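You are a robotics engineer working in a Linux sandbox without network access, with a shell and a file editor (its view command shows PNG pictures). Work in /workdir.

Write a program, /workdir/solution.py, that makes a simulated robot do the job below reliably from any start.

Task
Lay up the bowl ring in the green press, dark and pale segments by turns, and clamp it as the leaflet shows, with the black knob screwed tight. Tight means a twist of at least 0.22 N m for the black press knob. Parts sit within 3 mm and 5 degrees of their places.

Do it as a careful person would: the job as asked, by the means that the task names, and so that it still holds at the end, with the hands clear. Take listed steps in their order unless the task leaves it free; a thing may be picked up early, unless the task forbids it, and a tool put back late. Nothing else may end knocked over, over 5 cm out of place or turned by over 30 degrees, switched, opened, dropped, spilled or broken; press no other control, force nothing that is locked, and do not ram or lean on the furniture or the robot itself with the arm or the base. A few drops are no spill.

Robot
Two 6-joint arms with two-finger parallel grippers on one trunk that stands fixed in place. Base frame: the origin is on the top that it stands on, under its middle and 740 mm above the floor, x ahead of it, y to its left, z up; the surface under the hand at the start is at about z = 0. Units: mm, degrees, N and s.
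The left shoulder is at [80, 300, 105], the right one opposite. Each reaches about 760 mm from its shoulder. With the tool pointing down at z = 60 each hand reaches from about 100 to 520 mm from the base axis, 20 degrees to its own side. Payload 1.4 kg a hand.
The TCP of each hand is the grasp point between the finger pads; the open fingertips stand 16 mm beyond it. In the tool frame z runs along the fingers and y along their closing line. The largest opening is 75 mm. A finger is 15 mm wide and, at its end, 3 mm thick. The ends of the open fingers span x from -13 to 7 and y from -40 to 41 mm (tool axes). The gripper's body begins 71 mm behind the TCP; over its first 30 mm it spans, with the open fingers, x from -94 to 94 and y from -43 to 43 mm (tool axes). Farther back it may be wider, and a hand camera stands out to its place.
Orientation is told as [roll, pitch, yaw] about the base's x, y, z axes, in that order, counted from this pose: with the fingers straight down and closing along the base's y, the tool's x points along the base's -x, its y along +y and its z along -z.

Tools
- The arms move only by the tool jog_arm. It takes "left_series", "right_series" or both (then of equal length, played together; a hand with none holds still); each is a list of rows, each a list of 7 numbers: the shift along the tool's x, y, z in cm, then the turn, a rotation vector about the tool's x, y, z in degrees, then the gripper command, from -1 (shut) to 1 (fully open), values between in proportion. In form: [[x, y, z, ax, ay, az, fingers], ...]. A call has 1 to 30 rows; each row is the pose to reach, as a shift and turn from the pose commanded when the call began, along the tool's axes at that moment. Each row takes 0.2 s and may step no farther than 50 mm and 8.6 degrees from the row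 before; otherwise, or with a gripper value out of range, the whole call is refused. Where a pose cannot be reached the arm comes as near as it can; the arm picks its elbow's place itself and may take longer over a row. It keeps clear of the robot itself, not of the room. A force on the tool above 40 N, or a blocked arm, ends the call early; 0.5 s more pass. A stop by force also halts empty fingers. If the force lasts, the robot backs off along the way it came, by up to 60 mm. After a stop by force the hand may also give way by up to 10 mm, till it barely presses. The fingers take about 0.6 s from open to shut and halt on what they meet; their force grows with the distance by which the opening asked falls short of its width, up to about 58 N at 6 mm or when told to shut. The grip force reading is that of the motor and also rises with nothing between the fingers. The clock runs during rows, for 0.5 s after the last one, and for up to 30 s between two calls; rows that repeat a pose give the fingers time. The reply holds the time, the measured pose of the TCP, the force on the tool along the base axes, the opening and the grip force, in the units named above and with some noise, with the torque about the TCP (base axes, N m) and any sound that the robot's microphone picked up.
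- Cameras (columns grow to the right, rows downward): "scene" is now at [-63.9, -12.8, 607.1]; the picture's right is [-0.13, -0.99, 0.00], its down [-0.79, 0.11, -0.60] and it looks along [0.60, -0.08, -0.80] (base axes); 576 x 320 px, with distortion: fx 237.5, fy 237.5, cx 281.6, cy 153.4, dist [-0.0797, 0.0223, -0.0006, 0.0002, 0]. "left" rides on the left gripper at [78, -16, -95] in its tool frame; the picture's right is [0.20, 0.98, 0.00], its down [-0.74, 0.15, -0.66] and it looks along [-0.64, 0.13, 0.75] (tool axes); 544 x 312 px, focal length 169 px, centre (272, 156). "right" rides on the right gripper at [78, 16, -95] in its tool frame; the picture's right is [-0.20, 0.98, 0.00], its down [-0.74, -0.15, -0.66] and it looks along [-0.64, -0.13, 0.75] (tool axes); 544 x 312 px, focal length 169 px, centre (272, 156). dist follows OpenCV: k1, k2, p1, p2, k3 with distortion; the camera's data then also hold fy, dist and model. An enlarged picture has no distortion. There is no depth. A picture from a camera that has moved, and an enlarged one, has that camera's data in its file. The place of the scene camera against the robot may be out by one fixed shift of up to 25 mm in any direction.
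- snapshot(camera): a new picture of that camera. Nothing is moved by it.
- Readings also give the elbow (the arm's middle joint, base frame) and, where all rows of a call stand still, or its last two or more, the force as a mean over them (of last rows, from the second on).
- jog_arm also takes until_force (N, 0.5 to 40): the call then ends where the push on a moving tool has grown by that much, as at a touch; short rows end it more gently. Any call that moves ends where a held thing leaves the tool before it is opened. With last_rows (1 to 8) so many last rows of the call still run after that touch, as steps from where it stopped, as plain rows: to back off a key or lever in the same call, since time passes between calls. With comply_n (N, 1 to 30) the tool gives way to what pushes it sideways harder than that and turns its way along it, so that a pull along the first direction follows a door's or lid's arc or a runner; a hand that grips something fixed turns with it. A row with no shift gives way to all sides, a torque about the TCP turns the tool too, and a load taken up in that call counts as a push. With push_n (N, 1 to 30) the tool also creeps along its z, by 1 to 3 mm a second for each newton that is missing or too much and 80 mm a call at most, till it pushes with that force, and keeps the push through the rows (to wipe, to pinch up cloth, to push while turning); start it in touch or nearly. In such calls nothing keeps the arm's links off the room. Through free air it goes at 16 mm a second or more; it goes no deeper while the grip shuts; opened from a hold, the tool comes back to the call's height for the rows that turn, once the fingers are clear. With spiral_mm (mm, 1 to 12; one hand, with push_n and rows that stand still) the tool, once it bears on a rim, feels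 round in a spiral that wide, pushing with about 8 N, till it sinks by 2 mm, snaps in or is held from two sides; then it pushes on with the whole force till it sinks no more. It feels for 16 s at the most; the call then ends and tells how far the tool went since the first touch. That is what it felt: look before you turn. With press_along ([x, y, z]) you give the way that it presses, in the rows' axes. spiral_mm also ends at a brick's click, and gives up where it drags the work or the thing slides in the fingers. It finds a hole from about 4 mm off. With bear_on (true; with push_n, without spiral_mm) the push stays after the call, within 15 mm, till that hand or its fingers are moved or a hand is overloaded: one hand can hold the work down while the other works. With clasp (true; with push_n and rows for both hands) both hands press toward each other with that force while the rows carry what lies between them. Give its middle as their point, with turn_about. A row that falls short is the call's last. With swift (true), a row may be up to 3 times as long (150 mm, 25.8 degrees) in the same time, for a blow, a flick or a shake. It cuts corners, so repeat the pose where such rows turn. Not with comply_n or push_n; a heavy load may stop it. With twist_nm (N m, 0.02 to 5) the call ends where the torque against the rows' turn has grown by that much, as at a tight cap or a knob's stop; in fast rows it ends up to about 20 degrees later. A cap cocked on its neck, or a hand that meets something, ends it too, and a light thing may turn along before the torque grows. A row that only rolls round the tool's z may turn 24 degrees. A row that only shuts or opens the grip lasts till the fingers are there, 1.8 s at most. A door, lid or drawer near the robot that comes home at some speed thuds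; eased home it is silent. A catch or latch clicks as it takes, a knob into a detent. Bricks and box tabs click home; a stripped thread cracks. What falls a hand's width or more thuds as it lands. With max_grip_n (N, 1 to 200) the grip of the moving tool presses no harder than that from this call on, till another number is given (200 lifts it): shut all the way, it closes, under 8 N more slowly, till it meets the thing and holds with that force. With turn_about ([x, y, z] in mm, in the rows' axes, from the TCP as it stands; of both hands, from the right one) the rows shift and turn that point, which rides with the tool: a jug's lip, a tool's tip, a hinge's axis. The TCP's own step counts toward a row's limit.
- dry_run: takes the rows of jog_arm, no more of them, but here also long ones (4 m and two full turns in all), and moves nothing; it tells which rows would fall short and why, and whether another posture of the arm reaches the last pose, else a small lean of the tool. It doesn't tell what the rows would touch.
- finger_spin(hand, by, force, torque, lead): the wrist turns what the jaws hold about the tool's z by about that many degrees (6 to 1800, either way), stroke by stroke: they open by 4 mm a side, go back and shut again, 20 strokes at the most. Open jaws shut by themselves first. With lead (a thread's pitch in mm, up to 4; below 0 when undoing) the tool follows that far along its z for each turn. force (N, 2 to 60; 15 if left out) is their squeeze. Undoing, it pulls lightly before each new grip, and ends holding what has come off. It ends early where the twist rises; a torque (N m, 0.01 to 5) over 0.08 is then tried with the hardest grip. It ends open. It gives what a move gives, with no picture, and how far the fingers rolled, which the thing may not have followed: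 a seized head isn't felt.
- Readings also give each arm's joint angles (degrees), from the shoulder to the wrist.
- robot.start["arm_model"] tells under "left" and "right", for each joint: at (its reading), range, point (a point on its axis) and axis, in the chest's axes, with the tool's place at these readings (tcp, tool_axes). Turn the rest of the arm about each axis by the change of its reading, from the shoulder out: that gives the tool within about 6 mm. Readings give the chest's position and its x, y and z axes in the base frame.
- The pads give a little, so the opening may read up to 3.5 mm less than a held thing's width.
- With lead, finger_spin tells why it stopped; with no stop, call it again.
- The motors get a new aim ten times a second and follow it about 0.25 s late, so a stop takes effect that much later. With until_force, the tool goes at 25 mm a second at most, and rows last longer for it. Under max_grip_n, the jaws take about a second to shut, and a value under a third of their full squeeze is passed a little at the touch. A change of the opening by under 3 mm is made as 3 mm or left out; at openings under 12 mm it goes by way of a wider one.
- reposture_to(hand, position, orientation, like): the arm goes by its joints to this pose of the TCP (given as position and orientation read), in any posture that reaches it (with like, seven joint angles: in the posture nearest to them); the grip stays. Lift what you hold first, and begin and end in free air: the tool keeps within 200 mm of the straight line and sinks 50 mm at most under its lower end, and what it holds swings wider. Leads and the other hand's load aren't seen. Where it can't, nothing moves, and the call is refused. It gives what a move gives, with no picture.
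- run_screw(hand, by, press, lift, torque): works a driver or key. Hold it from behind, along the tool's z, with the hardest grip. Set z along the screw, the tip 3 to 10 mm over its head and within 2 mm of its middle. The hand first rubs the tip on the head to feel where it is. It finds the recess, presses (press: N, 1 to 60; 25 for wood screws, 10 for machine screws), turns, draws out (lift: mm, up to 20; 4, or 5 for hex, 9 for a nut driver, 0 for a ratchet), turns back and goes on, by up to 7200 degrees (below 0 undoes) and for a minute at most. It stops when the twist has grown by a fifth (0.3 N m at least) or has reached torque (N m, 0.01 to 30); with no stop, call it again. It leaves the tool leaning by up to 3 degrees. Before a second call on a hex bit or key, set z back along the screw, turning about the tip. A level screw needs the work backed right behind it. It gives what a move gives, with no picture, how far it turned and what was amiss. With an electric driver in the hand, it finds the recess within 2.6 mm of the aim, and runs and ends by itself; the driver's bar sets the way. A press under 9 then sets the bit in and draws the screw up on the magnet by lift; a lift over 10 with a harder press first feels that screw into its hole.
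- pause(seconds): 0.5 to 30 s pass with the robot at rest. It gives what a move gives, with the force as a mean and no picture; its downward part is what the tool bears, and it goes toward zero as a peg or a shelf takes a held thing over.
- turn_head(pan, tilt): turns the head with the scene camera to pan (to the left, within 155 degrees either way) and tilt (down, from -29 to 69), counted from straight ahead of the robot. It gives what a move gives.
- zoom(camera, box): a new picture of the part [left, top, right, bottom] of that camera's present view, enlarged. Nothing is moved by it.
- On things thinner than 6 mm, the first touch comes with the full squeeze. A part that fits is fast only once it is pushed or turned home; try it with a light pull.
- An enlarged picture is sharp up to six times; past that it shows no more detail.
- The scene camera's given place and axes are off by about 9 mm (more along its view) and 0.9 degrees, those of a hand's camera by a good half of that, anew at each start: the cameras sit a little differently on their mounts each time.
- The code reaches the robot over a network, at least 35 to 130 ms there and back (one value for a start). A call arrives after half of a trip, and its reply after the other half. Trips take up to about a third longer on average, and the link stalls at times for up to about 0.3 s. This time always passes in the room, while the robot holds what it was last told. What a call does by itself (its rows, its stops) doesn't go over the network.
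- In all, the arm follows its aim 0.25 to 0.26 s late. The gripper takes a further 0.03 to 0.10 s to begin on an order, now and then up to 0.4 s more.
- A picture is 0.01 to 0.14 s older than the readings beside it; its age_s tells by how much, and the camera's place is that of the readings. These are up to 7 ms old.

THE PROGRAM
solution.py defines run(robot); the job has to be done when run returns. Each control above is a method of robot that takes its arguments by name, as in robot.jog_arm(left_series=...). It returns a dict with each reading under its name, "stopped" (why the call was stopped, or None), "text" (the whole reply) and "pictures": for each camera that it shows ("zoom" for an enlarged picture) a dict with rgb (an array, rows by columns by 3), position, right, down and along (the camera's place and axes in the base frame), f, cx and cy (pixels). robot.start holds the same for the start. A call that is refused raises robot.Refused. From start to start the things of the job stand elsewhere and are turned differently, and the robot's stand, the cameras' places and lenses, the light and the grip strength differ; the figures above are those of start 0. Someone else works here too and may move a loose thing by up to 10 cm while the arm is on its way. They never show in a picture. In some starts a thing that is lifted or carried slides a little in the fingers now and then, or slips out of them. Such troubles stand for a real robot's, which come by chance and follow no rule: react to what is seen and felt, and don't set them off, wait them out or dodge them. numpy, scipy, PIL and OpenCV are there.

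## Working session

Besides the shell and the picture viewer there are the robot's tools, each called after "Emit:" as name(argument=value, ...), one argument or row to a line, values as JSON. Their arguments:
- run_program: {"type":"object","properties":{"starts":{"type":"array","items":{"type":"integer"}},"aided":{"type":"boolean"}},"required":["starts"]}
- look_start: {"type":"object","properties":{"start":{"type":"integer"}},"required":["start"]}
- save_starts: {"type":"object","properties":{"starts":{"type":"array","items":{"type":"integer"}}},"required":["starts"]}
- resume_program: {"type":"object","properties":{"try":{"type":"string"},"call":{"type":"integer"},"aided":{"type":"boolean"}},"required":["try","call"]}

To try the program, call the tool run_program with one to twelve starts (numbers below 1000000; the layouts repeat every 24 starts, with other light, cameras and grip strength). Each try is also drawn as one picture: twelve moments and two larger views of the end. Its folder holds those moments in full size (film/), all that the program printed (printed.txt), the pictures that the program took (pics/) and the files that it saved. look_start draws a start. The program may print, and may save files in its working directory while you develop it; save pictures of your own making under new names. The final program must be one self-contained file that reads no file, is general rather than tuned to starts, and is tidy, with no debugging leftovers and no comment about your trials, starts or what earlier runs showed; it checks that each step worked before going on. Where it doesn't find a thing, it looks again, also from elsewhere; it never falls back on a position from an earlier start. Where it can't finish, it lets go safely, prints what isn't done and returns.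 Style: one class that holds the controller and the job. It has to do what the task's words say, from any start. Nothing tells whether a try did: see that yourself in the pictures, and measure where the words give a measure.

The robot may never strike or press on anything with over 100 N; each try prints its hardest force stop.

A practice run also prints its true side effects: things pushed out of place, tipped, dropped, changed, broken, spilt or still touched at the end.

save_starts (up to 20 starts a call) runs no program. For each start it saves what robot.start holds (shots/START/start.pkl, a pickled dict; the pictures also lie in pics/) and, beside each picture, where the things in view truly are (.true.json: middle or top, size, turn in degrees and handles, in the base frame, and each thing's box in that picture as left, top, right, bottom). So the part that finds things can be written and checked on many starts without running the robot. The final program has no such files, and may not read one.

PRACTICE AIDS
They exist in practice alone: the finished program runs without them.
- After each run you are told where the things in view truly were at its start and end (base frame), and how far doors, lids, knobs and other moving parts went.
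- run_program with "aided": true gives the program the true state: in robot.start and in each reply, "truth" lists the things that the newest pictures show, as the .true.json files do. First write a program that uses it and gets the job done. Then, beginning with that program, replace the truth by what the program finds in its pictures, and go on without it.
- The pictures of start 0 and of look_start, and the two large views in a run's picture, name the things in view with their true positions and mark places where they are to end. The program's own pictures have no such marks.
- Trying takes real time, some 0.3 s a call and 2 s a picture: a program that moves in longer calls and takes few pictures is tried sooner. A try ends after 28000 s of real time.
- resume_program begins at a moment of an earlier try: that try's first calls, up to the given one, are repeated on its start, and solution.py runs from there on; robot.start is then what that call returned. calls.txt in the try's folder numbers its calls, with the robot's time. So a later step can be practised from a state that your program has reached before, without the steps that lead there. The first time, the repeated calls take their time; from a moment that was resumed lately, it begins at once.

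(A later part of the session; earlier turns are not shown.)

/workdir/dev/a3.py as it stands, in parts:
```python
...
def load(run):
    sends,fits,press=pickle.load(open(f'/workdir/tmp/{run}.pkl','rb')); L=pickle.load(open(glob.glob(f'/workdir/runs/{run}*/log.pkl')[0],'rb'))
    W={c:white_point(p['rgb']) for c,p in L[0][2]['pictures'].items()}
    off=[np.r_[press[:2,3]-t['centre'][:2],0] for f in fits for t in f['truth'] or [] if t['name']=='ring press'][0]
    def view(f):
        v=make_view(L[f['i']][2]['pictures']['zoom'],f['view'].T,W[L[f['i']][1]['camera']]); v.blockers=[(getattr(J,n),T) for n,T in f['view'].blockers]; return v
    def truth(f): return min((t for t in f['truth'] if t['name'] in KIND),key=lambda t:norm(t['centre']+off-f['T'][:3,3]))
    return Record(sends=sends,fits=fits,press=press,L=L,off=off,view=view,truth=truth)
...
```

Emit:
run_program(
  starts=[2401,2403,2405,2407,2409,2411,2413,2415,2417,2419,2421,2423],
  aided=false,
)

```text
start 2401: the program ran to its end; ended at 744 s after 474 calls; force stops 0; side effects: none; picture: runs/031_start2401/film.png
truly, at the start (base frame, mm): walnut segment middle [280.0, 80.0, 25.0], turned -90.0 degrees; maple segment middle [205.0, 28.0, 11.0], turned 139.0 degrees; walnut segment middle [234.0, -162.0, 25.0], turned 90.0 degrees; maple segment middle [346.0, 80.0, 25.0], turned 82.0 degrees; walnut segment middle [332.0, 27.0, 25.0], turned -171.0 degrees; maple segment middle [346.0, -70.0, 25.0], turned -90.0 degrees; walnut segment middle [412.0, 80.0, 25.0], turned 90.0 degrees; maple segment middle [202.0, -307.0, 11.0], turned 91.0 degrees; maple segment middle [249.0, -560.0, 25.0], turned -133.0 degrees; clear press plate middle [460.0, -420.0, 33.0], turned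 -90.0 degrees; brass collar middle [408.0, -52.0, 19.0], turned -150.0 degrees; black press knob middle [355.0, -530.0, 25.0], turned -180.0 degrees; ring press middle [370.0, -220.0, 57.0], turned -90.0 degrees; bowl ring board middle [400.0, -220.0, 11.0], turned -90.0 degrees; truck chassis middle [410.0, 550.0, 149.0], turned 92.0 degrees; truck chassis middle [410.0, 550.0, 167.0], turned 91.0 degrees
truly, at the end (base frame, mm): walnut segment middle [390.0, -281.0, 39.0], turned -162.0 degrees; maple segment middle [306.0, -219.0, 39.0], turned 89.0 degrees; walnut segment middle [319.0, -182.0, 39.0], turned 54.0 degrees; maple segment middle [351.0, -159.0, 39.0], turned 18.0 degrees; walnut segment middle [318.0, -257.0, 39.0], turned 125.0 degrees; maple segment middle [422.0, -258.0, 39.0], turned -126.0 degrees; walnut segment middle [391.0, -160.0, 39.0], turned -18.0 degrees; maple segment middle [350.0, -281.0, 39.0], turned 162.0 degrees; walnut segment middle [434.0, -221.0, 39.0], turned -90.0 degrees; maple segment middle [422.0, -183.0, 39.0], turned -54.0 degrees; clear press plate middle [370.0, -220.0, 62.0], turned -61.0 degrees; brass collar middle [370.0, -220.0, 79.0], turned -168.0 degrees; black press knob middle [370.0, -220.0, 95.0], turned -177.0 degrees; truck chassis middle [410.0, 550.0, 185.0], turned 92.0 degrees; truck chassis middle [410.0, 550.0, 167.0], turned 91.0 degrees; truck chassis middle [410.0, 550.0, 149.0], turned 92.0 degrees
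The ring is laid up and clamped.

start 2403: the program ran to its end; ended at 803 s after 532 calls; force stops 0; side effects: none; picture: runs/031_start2403/film.png
truly, at the start (base frame, mm): walnut segment middle [291.0, 88.0, 25.0], turned 8.0 degrees; maple segment middle [330.0, 5.0, 25.0], turned 90.0 degrees; walnut segment middle [262.0, -38.0, 19.0], turned 15.0 degrees; maple segment middle [409.0, 97.0, 25.0], turned -30.0 degrees; walnut segment middle [396.0, 5.0, 25.0], turned -96.0 degrees; maple segment middle [396.0, -70.0, 25.0], turned -90.0 degrees; walnut segment middle [523.0, 109.0, 25.0], turned -28.0 degrees; maple segment middle [284.0, -384.0, 25.0], turned 56.0 degrees; walnut segment middle [255.0, -483.0, 11.0], turned 180.0 degrees; maple segment middle [329.0, -544.0, 25.0], turned 13.0 degrees; clear press plate middle [510.0, -420.0, 33.0], turned -90.0 degrees; brass collar middle [581.0, -149.0, 19.0], turned 111.0 degrees; black press knob middle [445.0, -558.0, 25.0], turned 170.0 degrees; truck chassis middle [460.0, 550.0, 149.0], turned 92.0 degrees; truck chassis middle [460.0, 550.0, 167.0], turned 91.0 degrees; truck chassis middle [460.0, 550.0, 185.0], turned 92.0 degrees
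truly, at the end (base frame, mm): walnut segment middle [439.0, -159.0, 39.0], turned -18.0 degrees; maple segment middle [400.0, -159.0, 39.0], turned 18.0 degrees; walnut segment middle [484.0, -220.0, 39.0], turned -90.0 degrees; maple segment middle [400.0, -281.0, 39.0], turned 161.0 degrees; walnut segment middle [441.0, -280.0, 39.0], turned -162.0 degrees; maple segment middle [473.0, -257.0, 39.0], turned -126.0 degrees; walnut segment middle [368.0, -257.0, 39.0], turned 126.0 degrees; maple segment middle [356.0, -220.0, 39.0], turned 90.0 degrees; walnut segment middle [368.0, -183.0, 39.0], turned 54.0 degrees; maple segment middle [472.0, -182.0, 39.0], turned -54.0 degrees; clear press plate middle [421.0, -220.0, 62.0], turned -73.0 degrees; brass collar middle [421.0, -220.0, 79.0], turned 109.0 degrees; black press knob middle [421.0, -220.0, 95.0], turned 142.0 degrees; wheel tray middle [230.0, 570.0, 163.0], turned 89.0 degrees; truck chassis middle [460.0, 550.0, 185.0], turned 92.0 degrees; truck chassis middle [460.0, 550.0, 167.0], turned 91.0 degrees
Starting this step afresh: the dark segment is not where it was.
The ring is laid up and clamped.

start 2405: the program ran to its end; ended at 876 s after 597 calls; force stops 0; side effects: none; picture: runs/031_start2405/film.png
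truly, at the start (base frame, mm): walnut segment middle [326.0, 506.0, 11.0], turned 171.0 degrees; maple segment middle [260.0, 414.0, 11.0], turned 87.0 degrees; walnut segment middle [267.0, 332.0, 19.0], turned -59.0 degrees; maple segment middle [454.0, 474.0, 25.0], turned -44.0 degrees; walnut segment middle [386.0, 422.0, 25.0], turned -11.0 degrees; maple segment middle [396.0, 280.0, 25.0], turned -90.0 degrees; walnut segment middle [523.0, 463.0, 25.0], turned 116.0 degrees; maple segment middle [256.0, -23.0, 11.0], turned 9.0 degrees; walnut segment middle [325.0, -95.0, 25.0], turned 82.0 degrees; maple segment middle [258.0, -127.0, 11.0], turned 88.0 degrees; clear press plate middle [510.0, -70.0, 33.0], turned -90.0 degrees; brass collar middle [596.0, 41.0, 19.0], turned -16.0 degrees; black press knob middle [453.0, -212.0, 25.0], turned -122.0 degrees; wheel tray middle [230.0, 920.0, 163.0], turned 89.0 degrees; truck chassis middle [460.0, 900.0, 149.0], turned 92.0 degrees; truck chassis middle [460.0, 900.0, 167.0], turned 91.0 degrees
truly, at the end (base frame, mm): walnut segment middle [441.0, 69.0, 39.0], turned -162.0 degrees; maple segment middle [356.0, 130.0, 39.0], turned 90.0 degrees; walnut segment middle [485.0, 130.0, 39.0], turned -90.0 degrees; maple segment middle [473.0, 167.0, 39.0], turned -54.0 degrees; walnut segment middle [441.0, 191.0, 39.0], turned -18.0 degrees; maple segment middle [472.0, 93.0, 39.0], turned -126.0 degrees; walnut segment middle [368.0, 168.0, 39.0], turned 54.0 degrees; maple segment middle [400.0, 191.0, 39.0], turned 18.0 degrees; walnut segment middle [368.0, 93.0, 39.0], turned 126.0 degrees; maple segment middle [400.0, 69.0, 39.0], turned 162.0 degrees; clear press plate middle [421.0,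 130.0, 62.0], turned -75.0 degrees; brass collar middle [420.0, 130.0, 79.0], turned -14.0 degrees; black press knob middle [420.0, 130.0, 95.0], turned -95.0 degrees; wheel tray middle [230.0, 920.0, 163.0], turned 89.0 degrees
The ring is laid up and clamped.

start 2407: the program ran to its end; ended at 724 s after 488 calls; force stops 0; side effects: none; picture: runs/031_start2407/film.png
truly, at the start (base frame, mm): walnut segment middle [312.0, 109.0, 25.0], turned -95.0 degrees; maple segment middle [330.0, 5.0, 25.0], turned 90.0 degrees; walnut segment middle [261.0, -69.0, 11.0], turned 114.0 degrees; maple segment middle [388.0, 123.0, 25.0], turned -77.0 degrees; walnut segment middle [396.0, 5.0, 25.0], turned -96.0 degrees; maple segment middle [382.0, -93.0, 25.0], turned -179.0 degrees; walnut segment middle [529.0, 41.0, 25.0], turned -6.0 degrees; maple segment middle [291.0, -375.0, 25.0], turned -160.0 degrees; walnut segment middle [325.0, -445.0, 25.0], turned 82.0 degrees; maple segment middle [344.0, -514.0, 25.0], turned 178.0 degrees; clear press plate middle [510.0, -420.0, 33.0], turned -90.0 degrees; brass collar middle [605.0, -262.0, 19.0], turned 25.0 degrees; black press knob middle [405.0, -530.0, 25.0], turned 180.0 degrees; truck chassis middle [460.0, 550.0, 149.0], turned 92.0 degrees; truck chassis middle [460.0, 550.0, 167.0], turned 91.0 degrees; truck chassis middle [460.0, 550.0, 185.0], turned 92.0 degrees
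truly, at the end (base frame, mm): walnut segment middle [484.0, -221.0, 39.0], turned -91.0 degrees; maple segment middle [356.0, -219.0, 39.0], turned 91.0 degrees; walnut segment middle [369.0, -182.0, 39.0], turned 54.0 degrees; maple segment middle [401.0, -159.0, 39.0], turned 19.0 degrees; walnut segment middle [439.0, -281.0, 39.0], turned -163.0 degrees; maple segment middle [473.0, -184.0, 39.0], turned -55.0 degrees; walnut segment middle [441.0, -160.0, 39.0], turned -19.0 degrees; maple segment middle [471.0, -258.0, 39.0], turned -127.0 degrees; walnut segment middle [368.0, -257.0, 39.0], turned 126.0 degrees; maple segment middle [400.0, -281.0, 39.0], turned 162.0 degrees; clear press plate middle [421.0, -219.0, 62.0], turned -79.0 degrees; brass collar middle [420.0, -219.0, 79.0], turned 38.0 degrees; black press knob middle [420.0, -220.0, 95.0], turned 169.0 degrees; wheel tray middle [230.0, 570.0, 163.0], turned 89.0 degrees; truck chassis middle [460.0, 550.0, 185.0], turned 92.0 degrees; truck chassis middle [460.0, 550.0, 167.0], turned 91.0 degrees
The ring is laid up and clamped.

start 2409: the program ran to its end; ended at 779 s after 499 calls; force stops 0; side effects: none; picture: runs/031_start2409/film.png
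truly, at the start (base frame, mm): walnut segment middle [211.0, 39.0, 19.0], turned 28.0 degrees; maple segment middle [280.0, 5.0, 25.0], turned 90.0 degrees; walnut segment middle [251.0, -85.0, 25.0], turned -149.0 degrees; maple segment middle [345.0, 109.0, 25.0], turned 13.0 degrees; walnut segment middle [358.0, -1.0, 25.0], turned 84.0 degrees; maple segment middle [346.0, -70.0, 25.0], turned -90.0 degrees; walnut segment middle [442.0, 123.0, 25.0], turned 19.0 degrees; walnut segment middle [216.0, -484.0, 19.0], turned -149.0 degrees; maple segment middle [260.0, -594.0, 11.0], turned -5.0 degrees; clear press plate middle [460.0, -420.0, 33.0], turned -90.0 degrees; brass collar middle [519.0, -173.0, 19.0], turned -24.0 degrees; black press knob middle [387.0, -563.0, 25.0], turned -159.0 degrees; ring press middle [370.0, -220.0, 57.0], turned -90.0 degrees; bowl ring board middle [400.0, -220.0, 11.0], turned -90.0 degrees; truck chassis middle [410.0, 550.0, 149.0], turned 92.0 degrees; truck chassis middle [410.0, 550.0, 167.0], turned 91.0 degrees
truly, at the end (base frame, mm): walnut segment middle [434.0, -219.0, 39.0], turned -89.0 degrees; maple segment middle [306.0, -220.0, 39.0], turned 90.0 degrees; walnut segment middle [391.0, -280.0, 39.0], turned -163.0 degrees; maple segment middle [421.0, -182.0, 39.0], turned -54.0 degrees; walnut segment middle [318.0, -183.0, 39.0], turned 54.0 degrees; maple segment middle [422.0, -257.0, 39.0], turned -126.0 degrees; walnut segment middle [389.0, -159.0, 39.0], turned -18.0 degrees; maple segment middle [350.0, -281.0, 39.0], turned 162.0 degrees; walnut segment middle [318.0, -257.0, 39.0], turned 126.0 degrees; maple segment middle [350.0, -159.0, 39.0], turned -162.0 degrees; clear press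 plate middle [370.0, -221.0, 62.0], turned -59.0 degrees; brass collar middle [369.0, -220.0, 79.0], turned -23.0 degrees; black press knob middle [370.0, -220.0, 95.0], turned -170.0 degrees; truck chassis middle [410.0, 550.0, 185.0], turned 92.0 degrees; truck chassis middle [410.0, 550.0, 167.0], turned 91.0 degrees; truck chassis middle [410.0, 550.0, 149.0], turned 92.0 degrees
Starting this step afresh: the dark segment is not where it was.
The ring is laid up and clamped.

start 2411: the program ran to its end; ended at 670 s after 466 calls; force stops 0; side effects: none; picture: runs/031_start2411/film.png
truly, at the start (base frame, mm): walnut segment middle [203.0, 38.0, 11.0], turned -28.0 degrees; maple segment middle [280.0, 5.0, 25.0], turned 90.0 degrees; walnut segment middle [197.0, -53.0, 11.0], turned -36.0 degrees; maple segment middle [368.0, 93.0, 25.0], turned -82.0 degrees; walnut segment middle [379.0, 17.0, 25.0], turned -156.0 degrees; maple segment middle [346.0, -70.0, 25.0], turned -90.0 degrees; walnut segment middle [421.0, 102.0, 25.0], turned 8.0 degrees; maple segment middle [206.0, -290.0, 11.0], turned -159.0 degrees; walnut segment middle [275.0, -445.0, 25.0], turned 82.0 degrees; maple segment middle [260.0, -504.0, 25.0], turned 5.0 degrees; clear press plate middle [460.0, -420.0, 33.0], turned -90.0 degrees; brass collar middle [512.0, -10.0, 19.0], turned -45.0 degrees; black press knob middle [355.0, -530.0, 25.0], turned 180.0 degrees; ring press middle [370.0, -220.0, 57.0], turned -90.0 degrees; bowl ring board middle [400.0, -220.0, 11.0], turned -90.0 degrees; truck chassis middle [410.0, 550.0, 149.0], turned 92.0 degrees
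truly, at the end (base frame, mm): walnut segment middle [434.0, -220.0, 39.0], turned -90.0 degrees; maple segment middle [305.0, -220.0, 39.0], turned 90.0 degrees; walnut segment middle [317.0, -182.0, 39.0], turned -126.0 degrees; maple segment middle [422.0, -258.0, 39.0], turned -126.0 degrees; walnut segment middle [390.0, -281.0, 39.0], turned -162.0 degrees; maple segment middle [421.0, -183.0, 39.0], turned -54.0 degrees; walnut segment middle [389.0, -159.0, 39.0], turned -18.0 degrees; maple segment middle [349.0, -280.0, 39.0], turned -19.0 degrees; walnut segment middle [317.0, -257.0, 39.0], turned 126.0 degrees; maple segment middle [349.0, -159.0, 39.0], turned 18.0 degrees; clear press plate middle [369.0, -220.0, 62.0], turned -58.0 degrees; brass collar middle [369.0, -220.0, 79.0], turned -61.0 degrees; black press knob middle [370.0, -220.0, 95.0], turned -173.0 degrees; truck chassis middle [410.0, 550.0, 185.0], turned 92.0 degrees; truck chassis middle [410.0, 550.0, 167.0], turned 91.0 degrees; truck chassis middle [410.0, 550.0, 149.0], turned 92.0 degrees
The ring is laid up and clamped.

start 2413: the program ran to its end; ended at 1189 s after 725 calls; force stops 0; side effects: none; picture: runs/031_start2413/film.png
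truly, at the start (base frame, mm): walnut segment middle [265.0, 55.0, 19.0], turned 7.0 degrees; maple segment middle [292.0, -27.0, 25.0], turned -138.0 degrees; walnut segment middle [255.0, -80.0, 11.0], turned 77.0 degrees; maple segment middle [371.0, 77.0, 25.0], turned -28.0 degrees; walnut segment middle [396.0, 5.0, 25.0], turned -96.0 degrees; maple segment middle [396.0, -70.0, 25.0], turned -90.0 degrees; walnut segment middle [512.0, 89.0, 25.0], turned -110.0 degrees; maple segment middle [325.0, -370.0, 25.0], turned -82.0 degrees; walnut segment middle [251.0, -489.0, 11.0], turned -27.0 degrees; maple segment middle [325.0, -520.0, 25.0], turned -96.0 degrees; clear press plate middle [510.0, -420.0, 33.0], turned -90.0 degrees; brass collar middle [517.0, -84.0, 19.0], turned -6.0 degrees; black press knob middle [455.0, -539.0, 25.0], turned -110.0 degrees; truck chassis middle [460.0, 550.0, 149.0], turned 92.0 degrees; truck chassis middle [460.0, 550.0, 167.0], turned 91.0 degrees; truck chassis middle [460.0, 550.0, 185.0], turned 92.0 degrees
truly, at the end (base frame, mm): walnut segment middle [484.0, -220.0, 39.0], turned -90.0 degrees; maple segment middle [401.0, -281.0, 39.0], turned 162.0 degrees; walnut segment middle [369.0, -258.0, 39.0], turned 127.0 degrees; maple segment middle [356.0, -221.0, 39.0], turned 91.0 degrees; walnut segment middle [440.0, -281.0, 39.0], turned -162.0 degrees; maple segment middle [472.0, -258.0, 39.0], turned -126.0 degrees; walnut segment middle [441.0, -159.0, 39.0], turned -19.0 degrees; maple segment middle [473.0, -183.0, 39.0], turned -55.0 degrees; walnut segment middle [368.0, -183.0, 39.0], turned 54.0 degrees; maple segment middle [400.0, -159.0, 39.0], turned 18.0 degrees; clear press plate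 middle [420.0, -220.0, 62.0], turned -61.0 degrees; brass collar middle [420.0, -219.0, 79.0], turned -23.0 degrees; black press knob middle [420.0, -220.0, 95.0], turned -135.0 degrees; wheel tray middle [230.0, 570.0, 163.0], turned 89.0 degrees; truck chassis middle [460.0, 550.0, 185.0], turned 92.0 degrees; truck chassis middle [460.0, 550.0, 167.0], turned 91.0 degrees
Starting this step afresh: no way to take the dark segment as it was seen.
Starting this step afresh: no way to take the dark segment as it was seen.
Starting this step afresh: no way to take the dark segment as it was seen.
Starting this step afresh: no way to take the dark segment as it was seen.
Starting this step afresh: no way to take the dark segment as it was seen.
Starting this step afresh: no way to take the dark segment as it was seen.
Starting this step afresh: no way to take the dark segment as it was seen.
Starting this step afresh: no way to take the dark segment as it was seen.
Starting this step afresh: the dark segment is not where it was.
Starting this step afresh: a move stopped in row 4 (right hand): the held thing left the tool; the commanded pose is now the measured one.
The ring is laid up and clamped.

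start 2415: the program ran to its end; ended at 804 s after 536 calls; force stops 0; side effects: none; picture: runs/031_start2415/film.png
truly, at the start (base frame, mm): walnut segment middle [335.0, 513.0, 11.0], turned -12.0 degrees; maple segment middle [254.0, 389.0, 11.0], turned -81.0 degrees; walnut segment middle [258.0, 276.0, 11.0], turned 26.0 degrees; maple segment middle [396.0, 430.0, 25.0], turned 82.0 degrees; walnut segment middle [396.0, 355.0, 25.0], turned -96.0 degrees; maple segment middle [396.0, 280.0, 25.0], turned -90.0 degrees; walnut segment middle [471.0, 407.0, 25.0], turned -21.0 degrees; maple segment middle [254.0, -45.0, 11.0], turned 117.0 degrees; walnut segment middle [325.0, -95.0, 25.0], turned 82.0 degrees; maple segment middle [304.0, -232.0, 21.0], turned -100.0 degrees; clear press plate middle [510.0, -70.0, 33.0], turned -90.0 degrees; brass collar middle [613.0, 98.0, 19.0], turned 13.0 degrees; black press knob middle [433.0, -199.0, 25.0], turned 49.0 degrees; ring press middle [420.0, 130.0, 57.0], turned -90.0 degrees; bowl ring board middle [450.0, 130.0, 11.0], turned -90.0 degrees; orange t-shirt middle [800.0, -298.0, 43.0], its own corners (two of the hem, then the upper outer ends) [[694.0, -276.0, 8.0], [915.0, -247.0, 17.0], [860.0, -302.0, 7.0], [767.0, -302.0, 7.0]], the middle of its top edge [896.0, -326.0, 8.0], 17% lying open
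truly, at the end (base frame, mm): walnut segment middle [484.0, 130.0, 39.0], turned -91.0 degrees; maple segment middle [356.0, 131.0, 39.0], turned -90.0 degrees; walnut segment middle [368.0, 168.0, 39.0], turned 54.0 degrees; maple segment middle [400.0, 191.0, 39.0], turned 18.0 degrees; walnut segment middle [440.0, 69.0, 39.0], turned -162.0 degrees; maple segment middle [472.0, 93.0, 39.0], turned -126.0 degrees; walnut segment middle [440.0, 191.0, 39.0], turned -18.0 degrees; maple segment middle [400.0, 69.0, 39.0], turned 162.0 degrees; walnut segment middle [369.0, 92.0, 39.0], turned 126.0 degrees; maple segment middle [471.0, 168.0, 39.0], turned -54.0 degrees; clear press plate middle [420.0, 131.0, 62.0], turned -79.0 degrees; brass collar middle [420.0, 130.0, 79.0], turned 5.0 degrees; black press knob middle [420.0, 130.0, 95.0], turned 37.0 degrees
Starting this step afresh: the black knob is not where it was.
The ring is laid up and clamped.

start 2417: the program ran to its end; ended at 895 s after 598 calls; force stops 0; side effects: none; picture: runs/031_start2417/film.png
truly, at the start (base frame, mm): walnut segment middle [304.0, 430.0, 25.0], turned 114.0 degrees; maple segment middle [264.0, 361.0, 18.0], turned -161.0 degrees; walnut segment middle [339.0, 303.0, 25.0], turned -85.0 degrees; maple segment middle [370.0, 508.0, 11.0], turned 19.0 degrees; walnut segment middle [438.0, 366.0, 25.0], turned -95.0 degrees; maple segment middle [396.0, 280.0, 25.0], turned -90.0 degrees; walnut segment middle [477.0, 469.0, 25.0], turned -70.0 degrees; maple segment middle [254.0, -3.0, 11.0], turned -7.0 degrees; walnut segment middle [254.0, -114.0, 11.0], turned 133.0 degrees; maple segment middle [311.0, -206.0, 25.0], turned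 -131.0 degrees; clear press plate middle [510.0, -70.0, 33.0], turned -90.0 degrees; brass collar middle [562.0, 96.0, 19.0], turned 54.0 degrees; black press knob middle [423.0, -203.0, 25.0], turned 146.0 degrees; ring press middle [420.0, 130.0, 57.0], turned -90.0 degrees; bowl ring board middle [450.0, 130.0, 11.0], turned -90.0 degrees; bowl ring leaflet middle [787.0, 149.0, 133.0], turned -82.0 degrees
truly, at the end (base frame, mm): walnut segment middle [368.0, 168.0, 39.0], turned 54.0 degrees; maple segment middle [356.0, 131.0, 39.0], turned 90.0 degrees; walnut segment middle [484.0, 131.0, 39.0], turned -90.0 degrees; maple segment middle [472.0, 94.0, 39.0], turned 54.0 degrees; walnut segment middle [439.0, 69.0, 39.0], turned -162.0 degrees; maple segment middle [400.0, 69.0, 39.0], turned 162.0 degrees; walnut segment middle [369.0, 92.0, 39.0], turned 126.0 degrees; maple segment middle [400.0, 191.0, 39.0], turned 18.0 degrees; walnut segment middle [439.0, 191.0, 39.0], turned -18.0 degrees; maple segment middle [472.0, 169.0, 39.0], turned -54.0 degrees; clear press plate middle [420.0, 131.0, 62.0], turned -80.0 degrees; brass collar middle [420.0, 131.0, 79.0], turned 50.0 degrees; black press knob middle [420.0, 130.0, 95.0], turned 132.0 degrees; wheel tray middle [230.0, 920.0, 163.0], turned 89.0 degrees
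Starting this step afresh: the pale segment cannot go to its place in this grip.
The ring is laid up and clamped.

start 2419: the program ran to its end; ended at 719 s after 507 calls; force stops 0; side effects: none; picture: runs/031_start2419/film.png
truly, at the start (base frame, mm): walnut segment middle [298.0, 41.0, 25.0], turned 110.0 degrees; maple segment middle [294.0, -24.0, 25.0], turned 31.0 degrees; walnut segment middle [286.0, -87.0, 25.0], turned -19.0 degrees; maple segment middle [386.0, 82.0, 25.0], turned 163.0 degrees; walnut segment middle [419.0, 8.0, 25.0], turned -117.0 degrees; maple segment middle [396.0, -70.0, 25.0], turned -90.0 degrees; walnut segment middle [524.0, 52.0, 25.0], turned 68.0 degrees; maple segment middle [341.0, -419.0, 25.0], turned 84.0 degrees; walnut segment middle [248.0, -458.0, 11.0], turned 99.0 degrees; maple segment middle [325.0, -520.0, 25.0], turned -96.0 degrees; clear press plate middle [510.0, -420.0, 33.0], turned -90.0 degrees; brass collar middle [593.0, -212.0, 19.0], turned -156.0 degrees; black press knob middle [418.0, -566.0, 25.0], turned -56.0 degrees; truck chassis middle [460.0, 550.0, 149.0], turned 92.0 degrees; truck chassis middle [460.0, 550.0, 167.0], turned 91.0 degrees; truck chassis middle [460.0, 550.0, 185.0], turned 92.0 degrees
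truly, at the end (base frame, mm): walnut segment middle [369.0, -181.0, 39.0], turned 53.0 degrees; maple segment middle [401.0, -159.0, 39.0], turned 17.0 degrees; walnut segment middle [441.0, -159.0, 39.0], turned -19.0 degrees; maple segment middle [399.0, -281.0, 39.0], turned 162.0 degrees; walnut segment middle [440.0, -281.0, 39.0], turned -162.0 degrees; maple segment middle [472.0, -258.0, 39.0], turned -126.0 degrees; walnut segment middle [484.0, -221.0, 39.0], turned -90.0 degrees; maple segment middle [356.0, -218.0, 39.0], turned 90.0 degrees; walnut segment middle [367.0, -257.0, 39.0], turned 126.0 degrees; maple segment middle [472.0, -183.0, 39.0], turned -55.0 degrees; clear press plate middle [419.0, -220.0, 62.0], turned -61.0 degrees; brass collar middle [419.0, -219.0, 79.0], turned -160.0 degrees; black press knob middle [420.0, -220.0, 95.0], turned -82.0 degrees; truck chassis middle [460.0, 550.0, 185.0], turned 92.0 degrees; truck chassis middle [460.0, 550.0, 167.0], turned 91.0 degrees; truck chassis middle [460.0, 550.0, 149.0], turned 92.0 degrees
Starting this step afresh: the dark segment cannot go to its place in this grip.
The ring is laid up and clamped.

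start 2421: the program ran to its end; ended at 934 s after 612 calls; force stops 0; side effects: none; picture: runs/031_start2421/film.png
truly, at the start (base frame, mm): walnut segment middle [280.0, 80.0, 25.0], turned -90.0 degrees; maple segment middle [258.0, 17.0, 25.0], turned 133.0 degrees; walnut segment middle [280.0, -70.0, 25.0], turned -82.0 degrees; maple segment middle [328.0, 90.0, 25.0], turned 54.0 degrees; walnut segment middle [386.0, 20.0, 25.0], turned 24.0 degrees; maple segment middle [323.0, -68.0, 25.0], turned 105.0 degrees; walnut segment middle [486.0, 146.0, 19.0], turned 85.0 degrees; maple segment middle [282.0, -348.0, 25.0], turned -12.0 degrees; maple segment middle [260.0, -522.0, 25.0], turned 16.0 degrees; clear press plate middle [460.0, -420.0, 33.0], turned -90.0 degrees; brass collar middle [556.0, -39.0, 19.0], turned 85.0 degrees; black press knob middle [387.0, -537.0, 25.0], turned 23.0 degrees; ring press middle [370.0, -220.0, 57.0], turned -90.0 degrees; bowl ring board middle [400.0, -220.0, 11.0], turned -90.0 degrees; truck chassis middle [410.0, 550.0, 149.0], turned 92.0 degrees; truck chassis middle [410.0, 550.0, 167.0], turned 91.0 degrees
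truly, at the end (base frame, mm): walnut segment middle [389.0, -281.0, 39.0], turned -163.0 degrees; maple segment middle [306.0, -220.0, 39.0], turned 90.0 degrees; walnut segment middle [434.0, -220.0, 39.0], turned -90.0 degrees; maple segment middle [422.0, -182.0, 39.0], turned -54.0 degrees; walnut segment middle [390.0, -159.0, 39.0], turned -18.0 degrees; maple segment middle [422.0, -258.0, 39.0], turned -126.0 degrees; walnut segment middle [318.0, -182.0, 39.0], turned 54.0 degrees; maple segment middle [350.0, -159.0, 39.0], turned 18.0 degrees; walnut segment middle [318.0, -257.0, 39.0], turned -54.0 degrees; maple segment middle [350.0, -281.0, 39.0], turned 162.0 degrees; clear press plate middle [370.0, -220.0, 62.0], turned -61.0 degrees; brass collar middle [370.0, -219.0, 79.0], turned 63.0 degrees; black press knob middle [370.0, -220.0, 95.0], turned 20.0 degrees; truck chassis middle [410.0, 550.0, 185.0], turned 92.0 degrees; truck chassis middle [410.0, 550.0, 167.0], turned 91.0 degrees; truck chassis middle [410.0, 550.0, 149.0], turned 92.0 degrees
Starting this step afresh: the fingers missed the dark segment.
Starting this step afresh: something lies in the way.
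Starting this step afresh: something lies in the way.
The ring is laid up and clamped.

start 2423: the program ran to its end; ended at 803 s after 572 calls; force stops 0; side effects: none; picture: runs/031_start2423/film.png
truly, at the start (base frame, mm): walnut segment middle [294.0, 472.0, 25.0], turned 1.0 degrees; maple segment middle [287.0, 367.0, 25.0], turned 131.0 degrees; walnut segment middle [264.0, 314.0, 19.0], turned -169.0 degrees; maple segment middle [379.0, 492.0, 21.0], turned 67.0 degrees; walnut segment middle [396.0, 355.0, 25.0], turned -96.0 degrees; maple segment middle [396.0, 280.0, 25.0], turned -90.0 degrees; walnut segment middle [475.0, 405.0, 25.0], turned 11.0 degrees; maple segment middle [293.0, -22.0, 25.0], turned -108.0 degrees; walnut segment middle [325.0, -95.0, 25.0], turned 82.0 degrees; maple segment middle [312.0, -233.0, 19.0], turned 61.0 degrees; clear press plate middle [510.0, -70.0, 33.0], turned -90.0 degrees; brass collar middle [549.0, 88.0, 19.0], turned -87.0 degrees; black press knob middle [379.0, -208.0, 25.0], turned -44.0 degrees; ring press middle [420.0, 130.0, 57.0], turned -90.0 degrees; bowl ring board middle [450.0, 130.0, 11.0], turned -90.0 degrees; bowl ring leaflet middle [772.0, 122.0, 133.0], turned -99.0 degrees
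truly, at the end (base frame, mm): walnut segment middle [484.0, 130.0, 39.0], turned -90.0 degrees; maple segment middle [399.0, 69.0, 39.0], turned 162.0 degrees; walnut segment middle [369.0, 169.0, 39.0], turned 53.0 degrees; maple segment middle [401.0, 191.0, 39.0], turned 17.0 degrees; walnut segment middle [440.0, 69.0, 39.0], turned -162.0 degrees; maple segment middle [472.0, 93.0, 39.0], turned -126.0 degrees; walnut segment middle [441.0, 191.0, 39.0], turned -18.0 degrees; maple segment middle [472.0, 167.0, 39.0], turned -54.0 degrees; walnut segment middle [367.0, 94.0, 39.0], turned 125.0 degrees; maple segment middle [356.0, 132.0, 39.0], turned 89.0 degrees; clear press plate middle [420.0, 130.0, 62.0], turned -73.0 degrees; brass collar middle [420.0, 131.0, 79.0], turned -91.0 degrees; black press knob middle [420.0, 130.0, 95.0], turned -29.0 degrees; wheel tray middle [230.0, 920.0, 163.0], turned 89.0 degrees
Starting this step afresh: the pale segment is not where it was.
The ring is laid up and clamped.
```

```bash
cd /workdir; ls runs/031_start2411 runs/031_start2411/film | head -40; ls runs/031_start2411/pics | wc -l; python3 -c "
import json
d=json.load(open('shots/11/pics/000_scene.true.json')) if __import__('os').path.exists('shots/11/pics/000_scene.true.json') else None
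print(json.dumps(d)[:2500])
"; ls shots/11 shots/11/pics
```

```text
runs/031_start2411:
calls.txt
film
film.png
pics
printed.txt
solution.py

runs/031_start2411/film:
00_0s.png
01_29s.png
02_54s.png
03_92s.png
04_115s.png
05_163s.png
06_207s.png
07_286s.png
08_353s.png
09_490s.png
10_575s.png
11_670s.png
172
{"time_s": 0.0, "things": [{"name": "walnut segment", "centre": [203.0, 38.0, 11.0], "size": [48.0, 22.0, 22.0], "yaw": -28.0, "tilt": 0, "foot_top_z": [0.0, 22.0], "box": [188, 168, 204, 192]}, {"name": "maple segment", "centre": [280.0, 5.0, 25.0], "size": [48.0, 22.0, 22.0], "yaw": 90.0, "tilt": 0, "foot_top_z": [14.0, 36.0], "box": [189, 135, 212, 153]}, {"name": "walnut segment", "centre": [197.0, -53.0, 11.0], "size": [48.0, 22.0, 22.0], "yaw": -36.0, "tilt": 90, "foot_top_z": [0.0, 22.0], "box": [228, 155, 243, 177]}, {"name": "maple segment", "centre": [368.0, 93.0, 25.0], "size": [48.0, 22.0, 22.0], "yaw": -82.0, "tilt": 0, "foot_top_z": [14.0, 36.0], "box": [143, 118, 164, 137]}, {"name": "walnut segment", "centre": [379.0, 17.0, 25.0], "size": [48.0, 22.0, 22.0], "yaw": -156.0, "tilt": 0, "foot_top_z": [14.0, 36.0], "box": [175, 103, 195, 123]}, {"name": "maple segment", "centre": [346.0, -70.0, 25.0], "size": [48.0, 22.0, 22.0], "yaw": -90.0, "tilt": 0, "foot_top_z": [14.0, 36.0], "box": [210, 103, 230, 120]}, {"name": "walnut segment", "centre": [421.0, 102.0, 25.0], "size": [48.0, 22.0, 22.0], "yaw": 8.0, "tilt": 0, "foot_top_z": [14.0, 36.0], "box": [138, 104, 155, 123]}, {"name": "maple segment", "centre": [206.0, -290.0, 11.0], "size": [48.0, 22.0, 22.0], "yaw": -159.0, "tilt": 90, "foot_top_z": [0.0, 22.0], "box": [318, 118, 338, 138]}, {"name": "walnut segment", "centre": [275.0, -445.0, 25.0], "size": [48.0, 22.0, 22.0], "yaw": 82.0, "tilt": 0,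 "foot_top_z": [14.0, 36.0]}, {"name": "maple segment", "centre": [260.0, -504.0, 25.0], "size": [48.0, 22.0, 22.0], "yaw": 5.0, "tilt": 0, "foot_top_z": [14.0, 36.0], "box": [387, 75, 398, 94]}, {"name": "clear press plate", "centre": [460.0, -420.0, 33.0], "size": [156.0, 156.0, 24.0], "yaw": -90.0, "tilt": 0, "foot_top_z": [21.0, 45.0], "box": [298, 25, 346, 64]}, {"name": "brass collar", "centre": [512.0, -10.0, 19.0], "size": [26.0, 26.0, 10.0], "yaw": -45.0, "tilt": 0, "foot_top_z": [14.0, 24.0], "box": [178, 71, 188, 81]}, {"name": "black press knob", "centre": [355.0, -530.0, 25.0], "size": [44.0, 40.0, 22.0], "yaw": 180.0, "tilt": 0, "foot_top_z": [14.0, 36.0]}, {"name": "ring press", "centre": [370.0, -220.0, 57.0], "size": [184.0, 184.0, 86.0], "yaw": -90.0, "tilt": 0, "foot_top_z": [14.0, 100.0], "box": [238, 60, 310, 117]}, {"name": "bowl ring board", "centre": [400.0, -220.0, 11.0], "size": [700.0, 340.0, 21.0], "yaw": -90.0, "tilt": 0, "foot_top_z": [0.0, 21.0], "box": [129, 21, 414
shots/11:
pics
start.pkl

shots/11/pics:
000_left.json
000_left.png
000_left.true.json
000_right.json
000_right.png
000_right.true.json
000_scene.json
000_scene.png
000_scene.true.json
```

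View /workdir/runs/031_start2411/film.png

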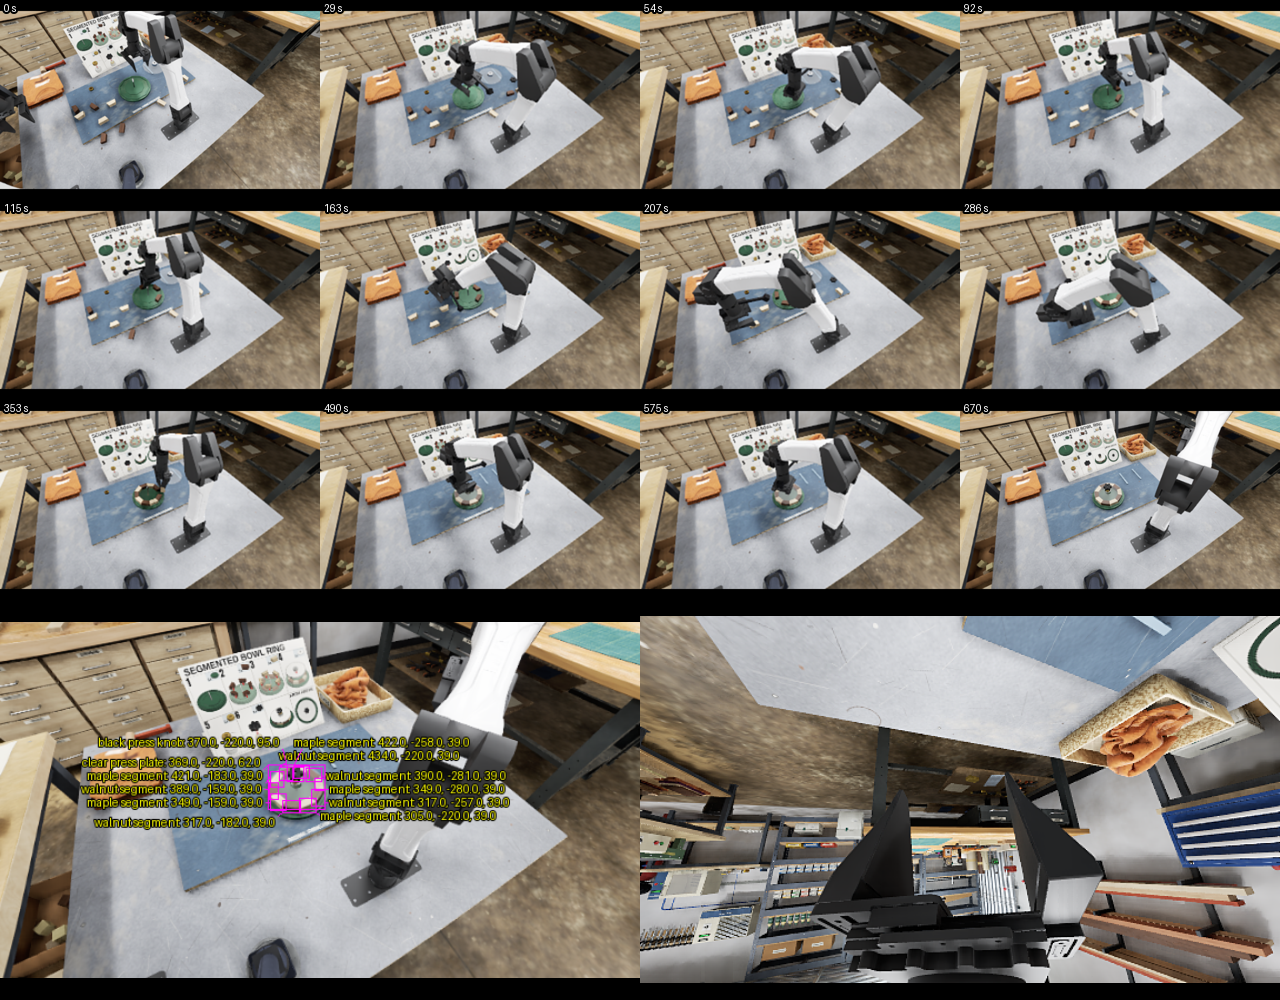

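```bash
cd /workdir && ls runs/031_start2411/pics | grep png | tr '\n' ' '; echo; grep -n -E "zoom|snapshot" runs/031_start2411/calls.txt | awk '{print $1,$2,$3,$4,$5,$6}' | sed -n 55,90p; ls tmp | grep -i -E "leaf" | head; grep -n -i -E "upside|flip|either face|symmetr" solution.py | head -20
```

```text
000_left.png 000_right.png 000_scene.png 008_scene.png 009_zoom.png 012_scene.png 013_zoom.png 014_zoom.png 015_zoom.png 016_zoom.png 018_zoom.png 019_zoom.png 023_zoom.png 026_zoom.png 028_zoom.png 031_zoom.png 033_zoom.png 036_zoom.png 038_zoom.png 047_zoom.png 048_zoom.png 061_zoom.png 075_zoom.png 076_zoom.png 090_zoom.png 097_zoom.png 098_zoom.png 110_zoom.png 120_zoom.png 121_zoom.png 134_zoom.png 143_zoom.png 144_zoom.png 153_zoom.png 161_zoom.png 162_zoom.png 176_zoom.png 178_zoom.png 180_zoom.png 183_zoom.png 190_zoom.png 191_zoom.png 202_zoom.png 210_zoom.png 211_zoom.png 225_zoom.png 235_zoom.png 236_zoom.png 250_zoom.png 252_zoom.png 258_zoom.png 259_zoom.png 272_zoom.png 279_zoom.png 280_zoom.png 291_zoom.png 297_zoom.png 298_zoom.png 309_zoom.png 311_zoom.png 314_zoom.png 316_zoom.png 323_zoom.png 324_zoom.png 332_zoom.png 333_zoom.png 337_zoom.png 338_zoom.png 347_zoom.png 359_zoom.png 360_zoom.png 367_zoom.png 368_zoom.png 371_zoom.png 372_zoom.png 379_zoom.png 380_zoom.png 383_zoom.png 384_zoom.png 393_zoom.png 401_zoom.png 402_zoom.png 407_zoom.png 408_zoom.png 410_zoom.png 411_zoom.png 
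261:261 351.7 s zoom  
271:271 363.2 s zoom  
273:273 366.7 s zoom  
275:275 371.7 s zoom  
277:277 374.5 s zoom  
284:284 384.2 s zoom  
285:285 384.9 s zoom  
292:292 391.8 s zoom  
293:293 392.5 s zoom  
297:297 396.0 s zoom  
298:298 396.8 s zoom  
307:307 407.7 s zoom  
318:318 421.9 s zoom  
319:319 422.3 s zoom  
326:326 429.4 s zoom  
327:327 429.8 s zoom  
330:330 432.3 s zoom  
331:331 432.8 s zoom  
337:337 438.6 s zoom  
338:338 439.2 s zoom  
341:341 441.7 s zoom  
342:342 442.1 s zoom  
351:351 453.0 s zoom  
358:358 463.1 s zoom  
359:359 464.0 s zoom  
364:364 468.9 s zoom  
365:365 469.8 s zoom  
367:367 471.1 s zoom  
368:368 471.9 s zoom  
```

```bash
cd /workdir && cat mont.py 2>/dev/null | head -30; ls dev/mont.py 2>/dev/null; P=runs/031_start2411/pics; python3 mont.py tmp/flip.png 2 1.0 $P/309_zoom.png $P/311_zoom.png $P/314_zoom.png $P/316_zoom.png; python3 -c "
from PIL import Image
print(Image.open('tmp/flip.png').size)"; ls -t tmp/*.png | tail -30; ls runs/005*/pics | head -20
```

```text
import sys,cv2,numpy as np
# usage: mont.py out cols scale files...
out,cols,scale=sys.argv[1],int(sys.argv[2]),float(sys.argv[3])
ims=[cv2.imread(f) for f in sys.argv[4:]]
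h=max(i.shape[0] for i in ims); w=max(i.shape[1] for i in ims)
P=[]
for i,f in zip(ims,sys.argv[4:]):
    c=np.zeros((h,w,3),np.uint8); c[:i.shape[0],:i.shape[1]]=i
    c=cv2.resize(c,None,fx=scale,fy=scale,interpolation=cv2.INTER_CUBIC if scale>1 else cv2.INTER_AREA)
    cv2.putText(c,f.split('/')[-1][:-4],(3,12),0,0.4,(0,255,255),1)
    P.append(c)
while len(P)%cols: P.append(np.zeros_like(P[0]))
cv2.imwrite(out,np.vstack([np.hstack(P[r:r+cols]) for r in range(0,len(P),cols)]))
(1088, 624)
tmp/flip.png
tmp/m.png
tmp/m1.png
tmp/m2.png
tmp/grid1.png
tmp/grid0.png
runs/005_start0/pics:
000_left.json
000_left.png
000_right.json
000_right.png
000_scene.json
000_scene.png
005_right.json
005_right.png
006_zoom.json
006_zoom.png
012_right.json
012_right.png
013_zoom.json
013_zoom.png
019_right.json
019_right.png
020_zoom.json
020_zoom.png
026_right.json
```

View /workdir/tmp/flip.png

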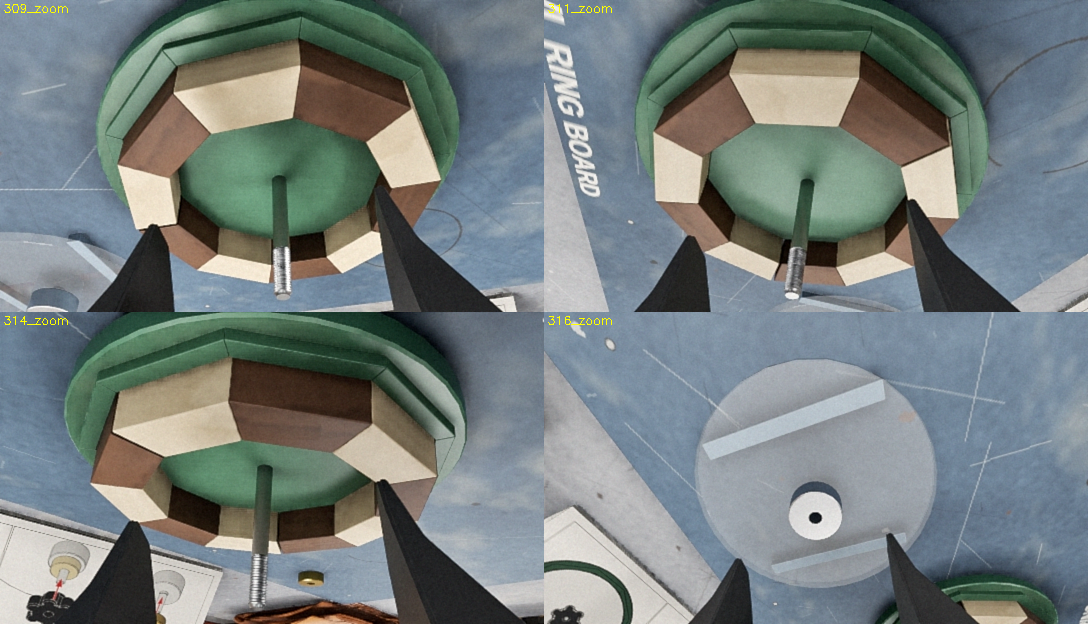

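```bash
cd /workdir && cat > tmp/tilts.py <<'E'
import json,glob
for s in range(24):
    th={}
    for f in sorted(glob.glob(f'shots/{s}/pics/000_*.true.json')):
        for t in json.load(open(f))['things']:
            th[(t['name'],tuple(t['centre']))]=t
    b=[t for t in th.values() if t['name']=='bowl ring board']
    p=[t for t in th.values() if t['name']=='clear press plate']
    bc=b[0]['centre'] if b else ([p[0]['centre'][0]-60,p[0]['centre'][1]+200] if p else None)
    segs=[t for t in th.values() if 'segment' in t['name']]
    out=[]
    for t in segs:
        if t['tilt']>5:
            c=t['centre']
            out.append(f"{t['name'][0]}({c[0]-bc[0]:.0f},{c[1]-bc[1]:.0f},{c[2]:.0f}) y{t['yaw']:.0f} T{t['tilt']}")
    print(s,len(segs),bc[:2],'; '.join(out))
E
python3 tmp/tilts.py; grep -n "def " solution.py | awk -F'def ' '{print $1 $2}' | cut -c1-70 | paste - - | column -t -s$'\t' | cut -c1-150
```

```text
0 9 [400.0, -220.0] 
1 9 [400.0, -220.0] 
2 10 [450.0, 130.0] m(-182,282,19) y-159 T33; w(-199,176,11) y-70 T90; m(-61,363,20) y44 T26; m(-182,-55,21) y162 T26
3 10 [450.0, -220.0] w(-188,182,19) y15 T21
4 10 [400.0, -220.0] 
5 10 [450.0, 130.0] w(-124,376,11) y171 T90; w(-183,202,19) y-59 T33; m(-192,-257,11) y88 T90
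6 10 [450.0, 130.0] m(-199,272,11) y101 T90; m(-197,-138,11) y-66 T90
7 10 [450.0, -220.0] 
8 10 [450.0, 130.0] w(-195,318,11) y-72 T90; m(-202,-213,11) y109 T90
9 9 [400.0, -220.0] w(-189,259,19) y28 T20; w(-184,-264,19) y-149 T32; m(-140,-374,11) y-5 T90
10 10 [450.0, 130.0] w(-205,169,11) y75 T90
11 10 [400.0, -220.0] w(-203,167,11) y-36 T90; m(-194,-70,11) y-159 T90
12 9 [350.0, -220.0] w(-199,269,11) y-21 T90; w(-186,112,19) y-151 T28; m(-195,-264,11) y14 T90
13 10 [450.0, -220.0] w(-185,275,19) y7 T23; w(-195,140,11) y77 T90; w(-199,-269,11) y-27 T90
14 10 [450.0, 130.0] w(-189,173,18) y-38 T23
15 10 [450.0, 130.0] w(-115,383,11) y-12 T90; m(-196,259,11) y-81 T90; m(-146,-362,21) y-100 T26
16 10 [450.0, 130.0] w(-184,329,19) y-149 T28; m(-182,274,20) y49 T27; w(-212,190,11) y-103 T90; w(-182,-202,21) y146 T25; m(-161,-360,20) y52 T37
17 10 [450.0, 130.0] m(-186,231,18) y-161 T28; m(-80,378,11) y19 T90
18 10 [450.0, 130.0] m(-200,-151,11) y83 T90
19 10 [450.0, -220.0] w(-202,-238,11) y99 T90
20 10 [400.0, -220.0] m(-204,269,11) y-133 T90; m(-183,-165,20) y164 T24
21 9 [400.0, -220.0] w(86,366,19) y85 T23
22 9 [450.0, 130.0] w(17,362,19) y128 T32
23 10 [450.0, 130.0] w(-186,184,19) y-169 T30; m(-71,362,21) y67 T25; m(-138,-363,19) y61 T30bash: column: command not found
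```

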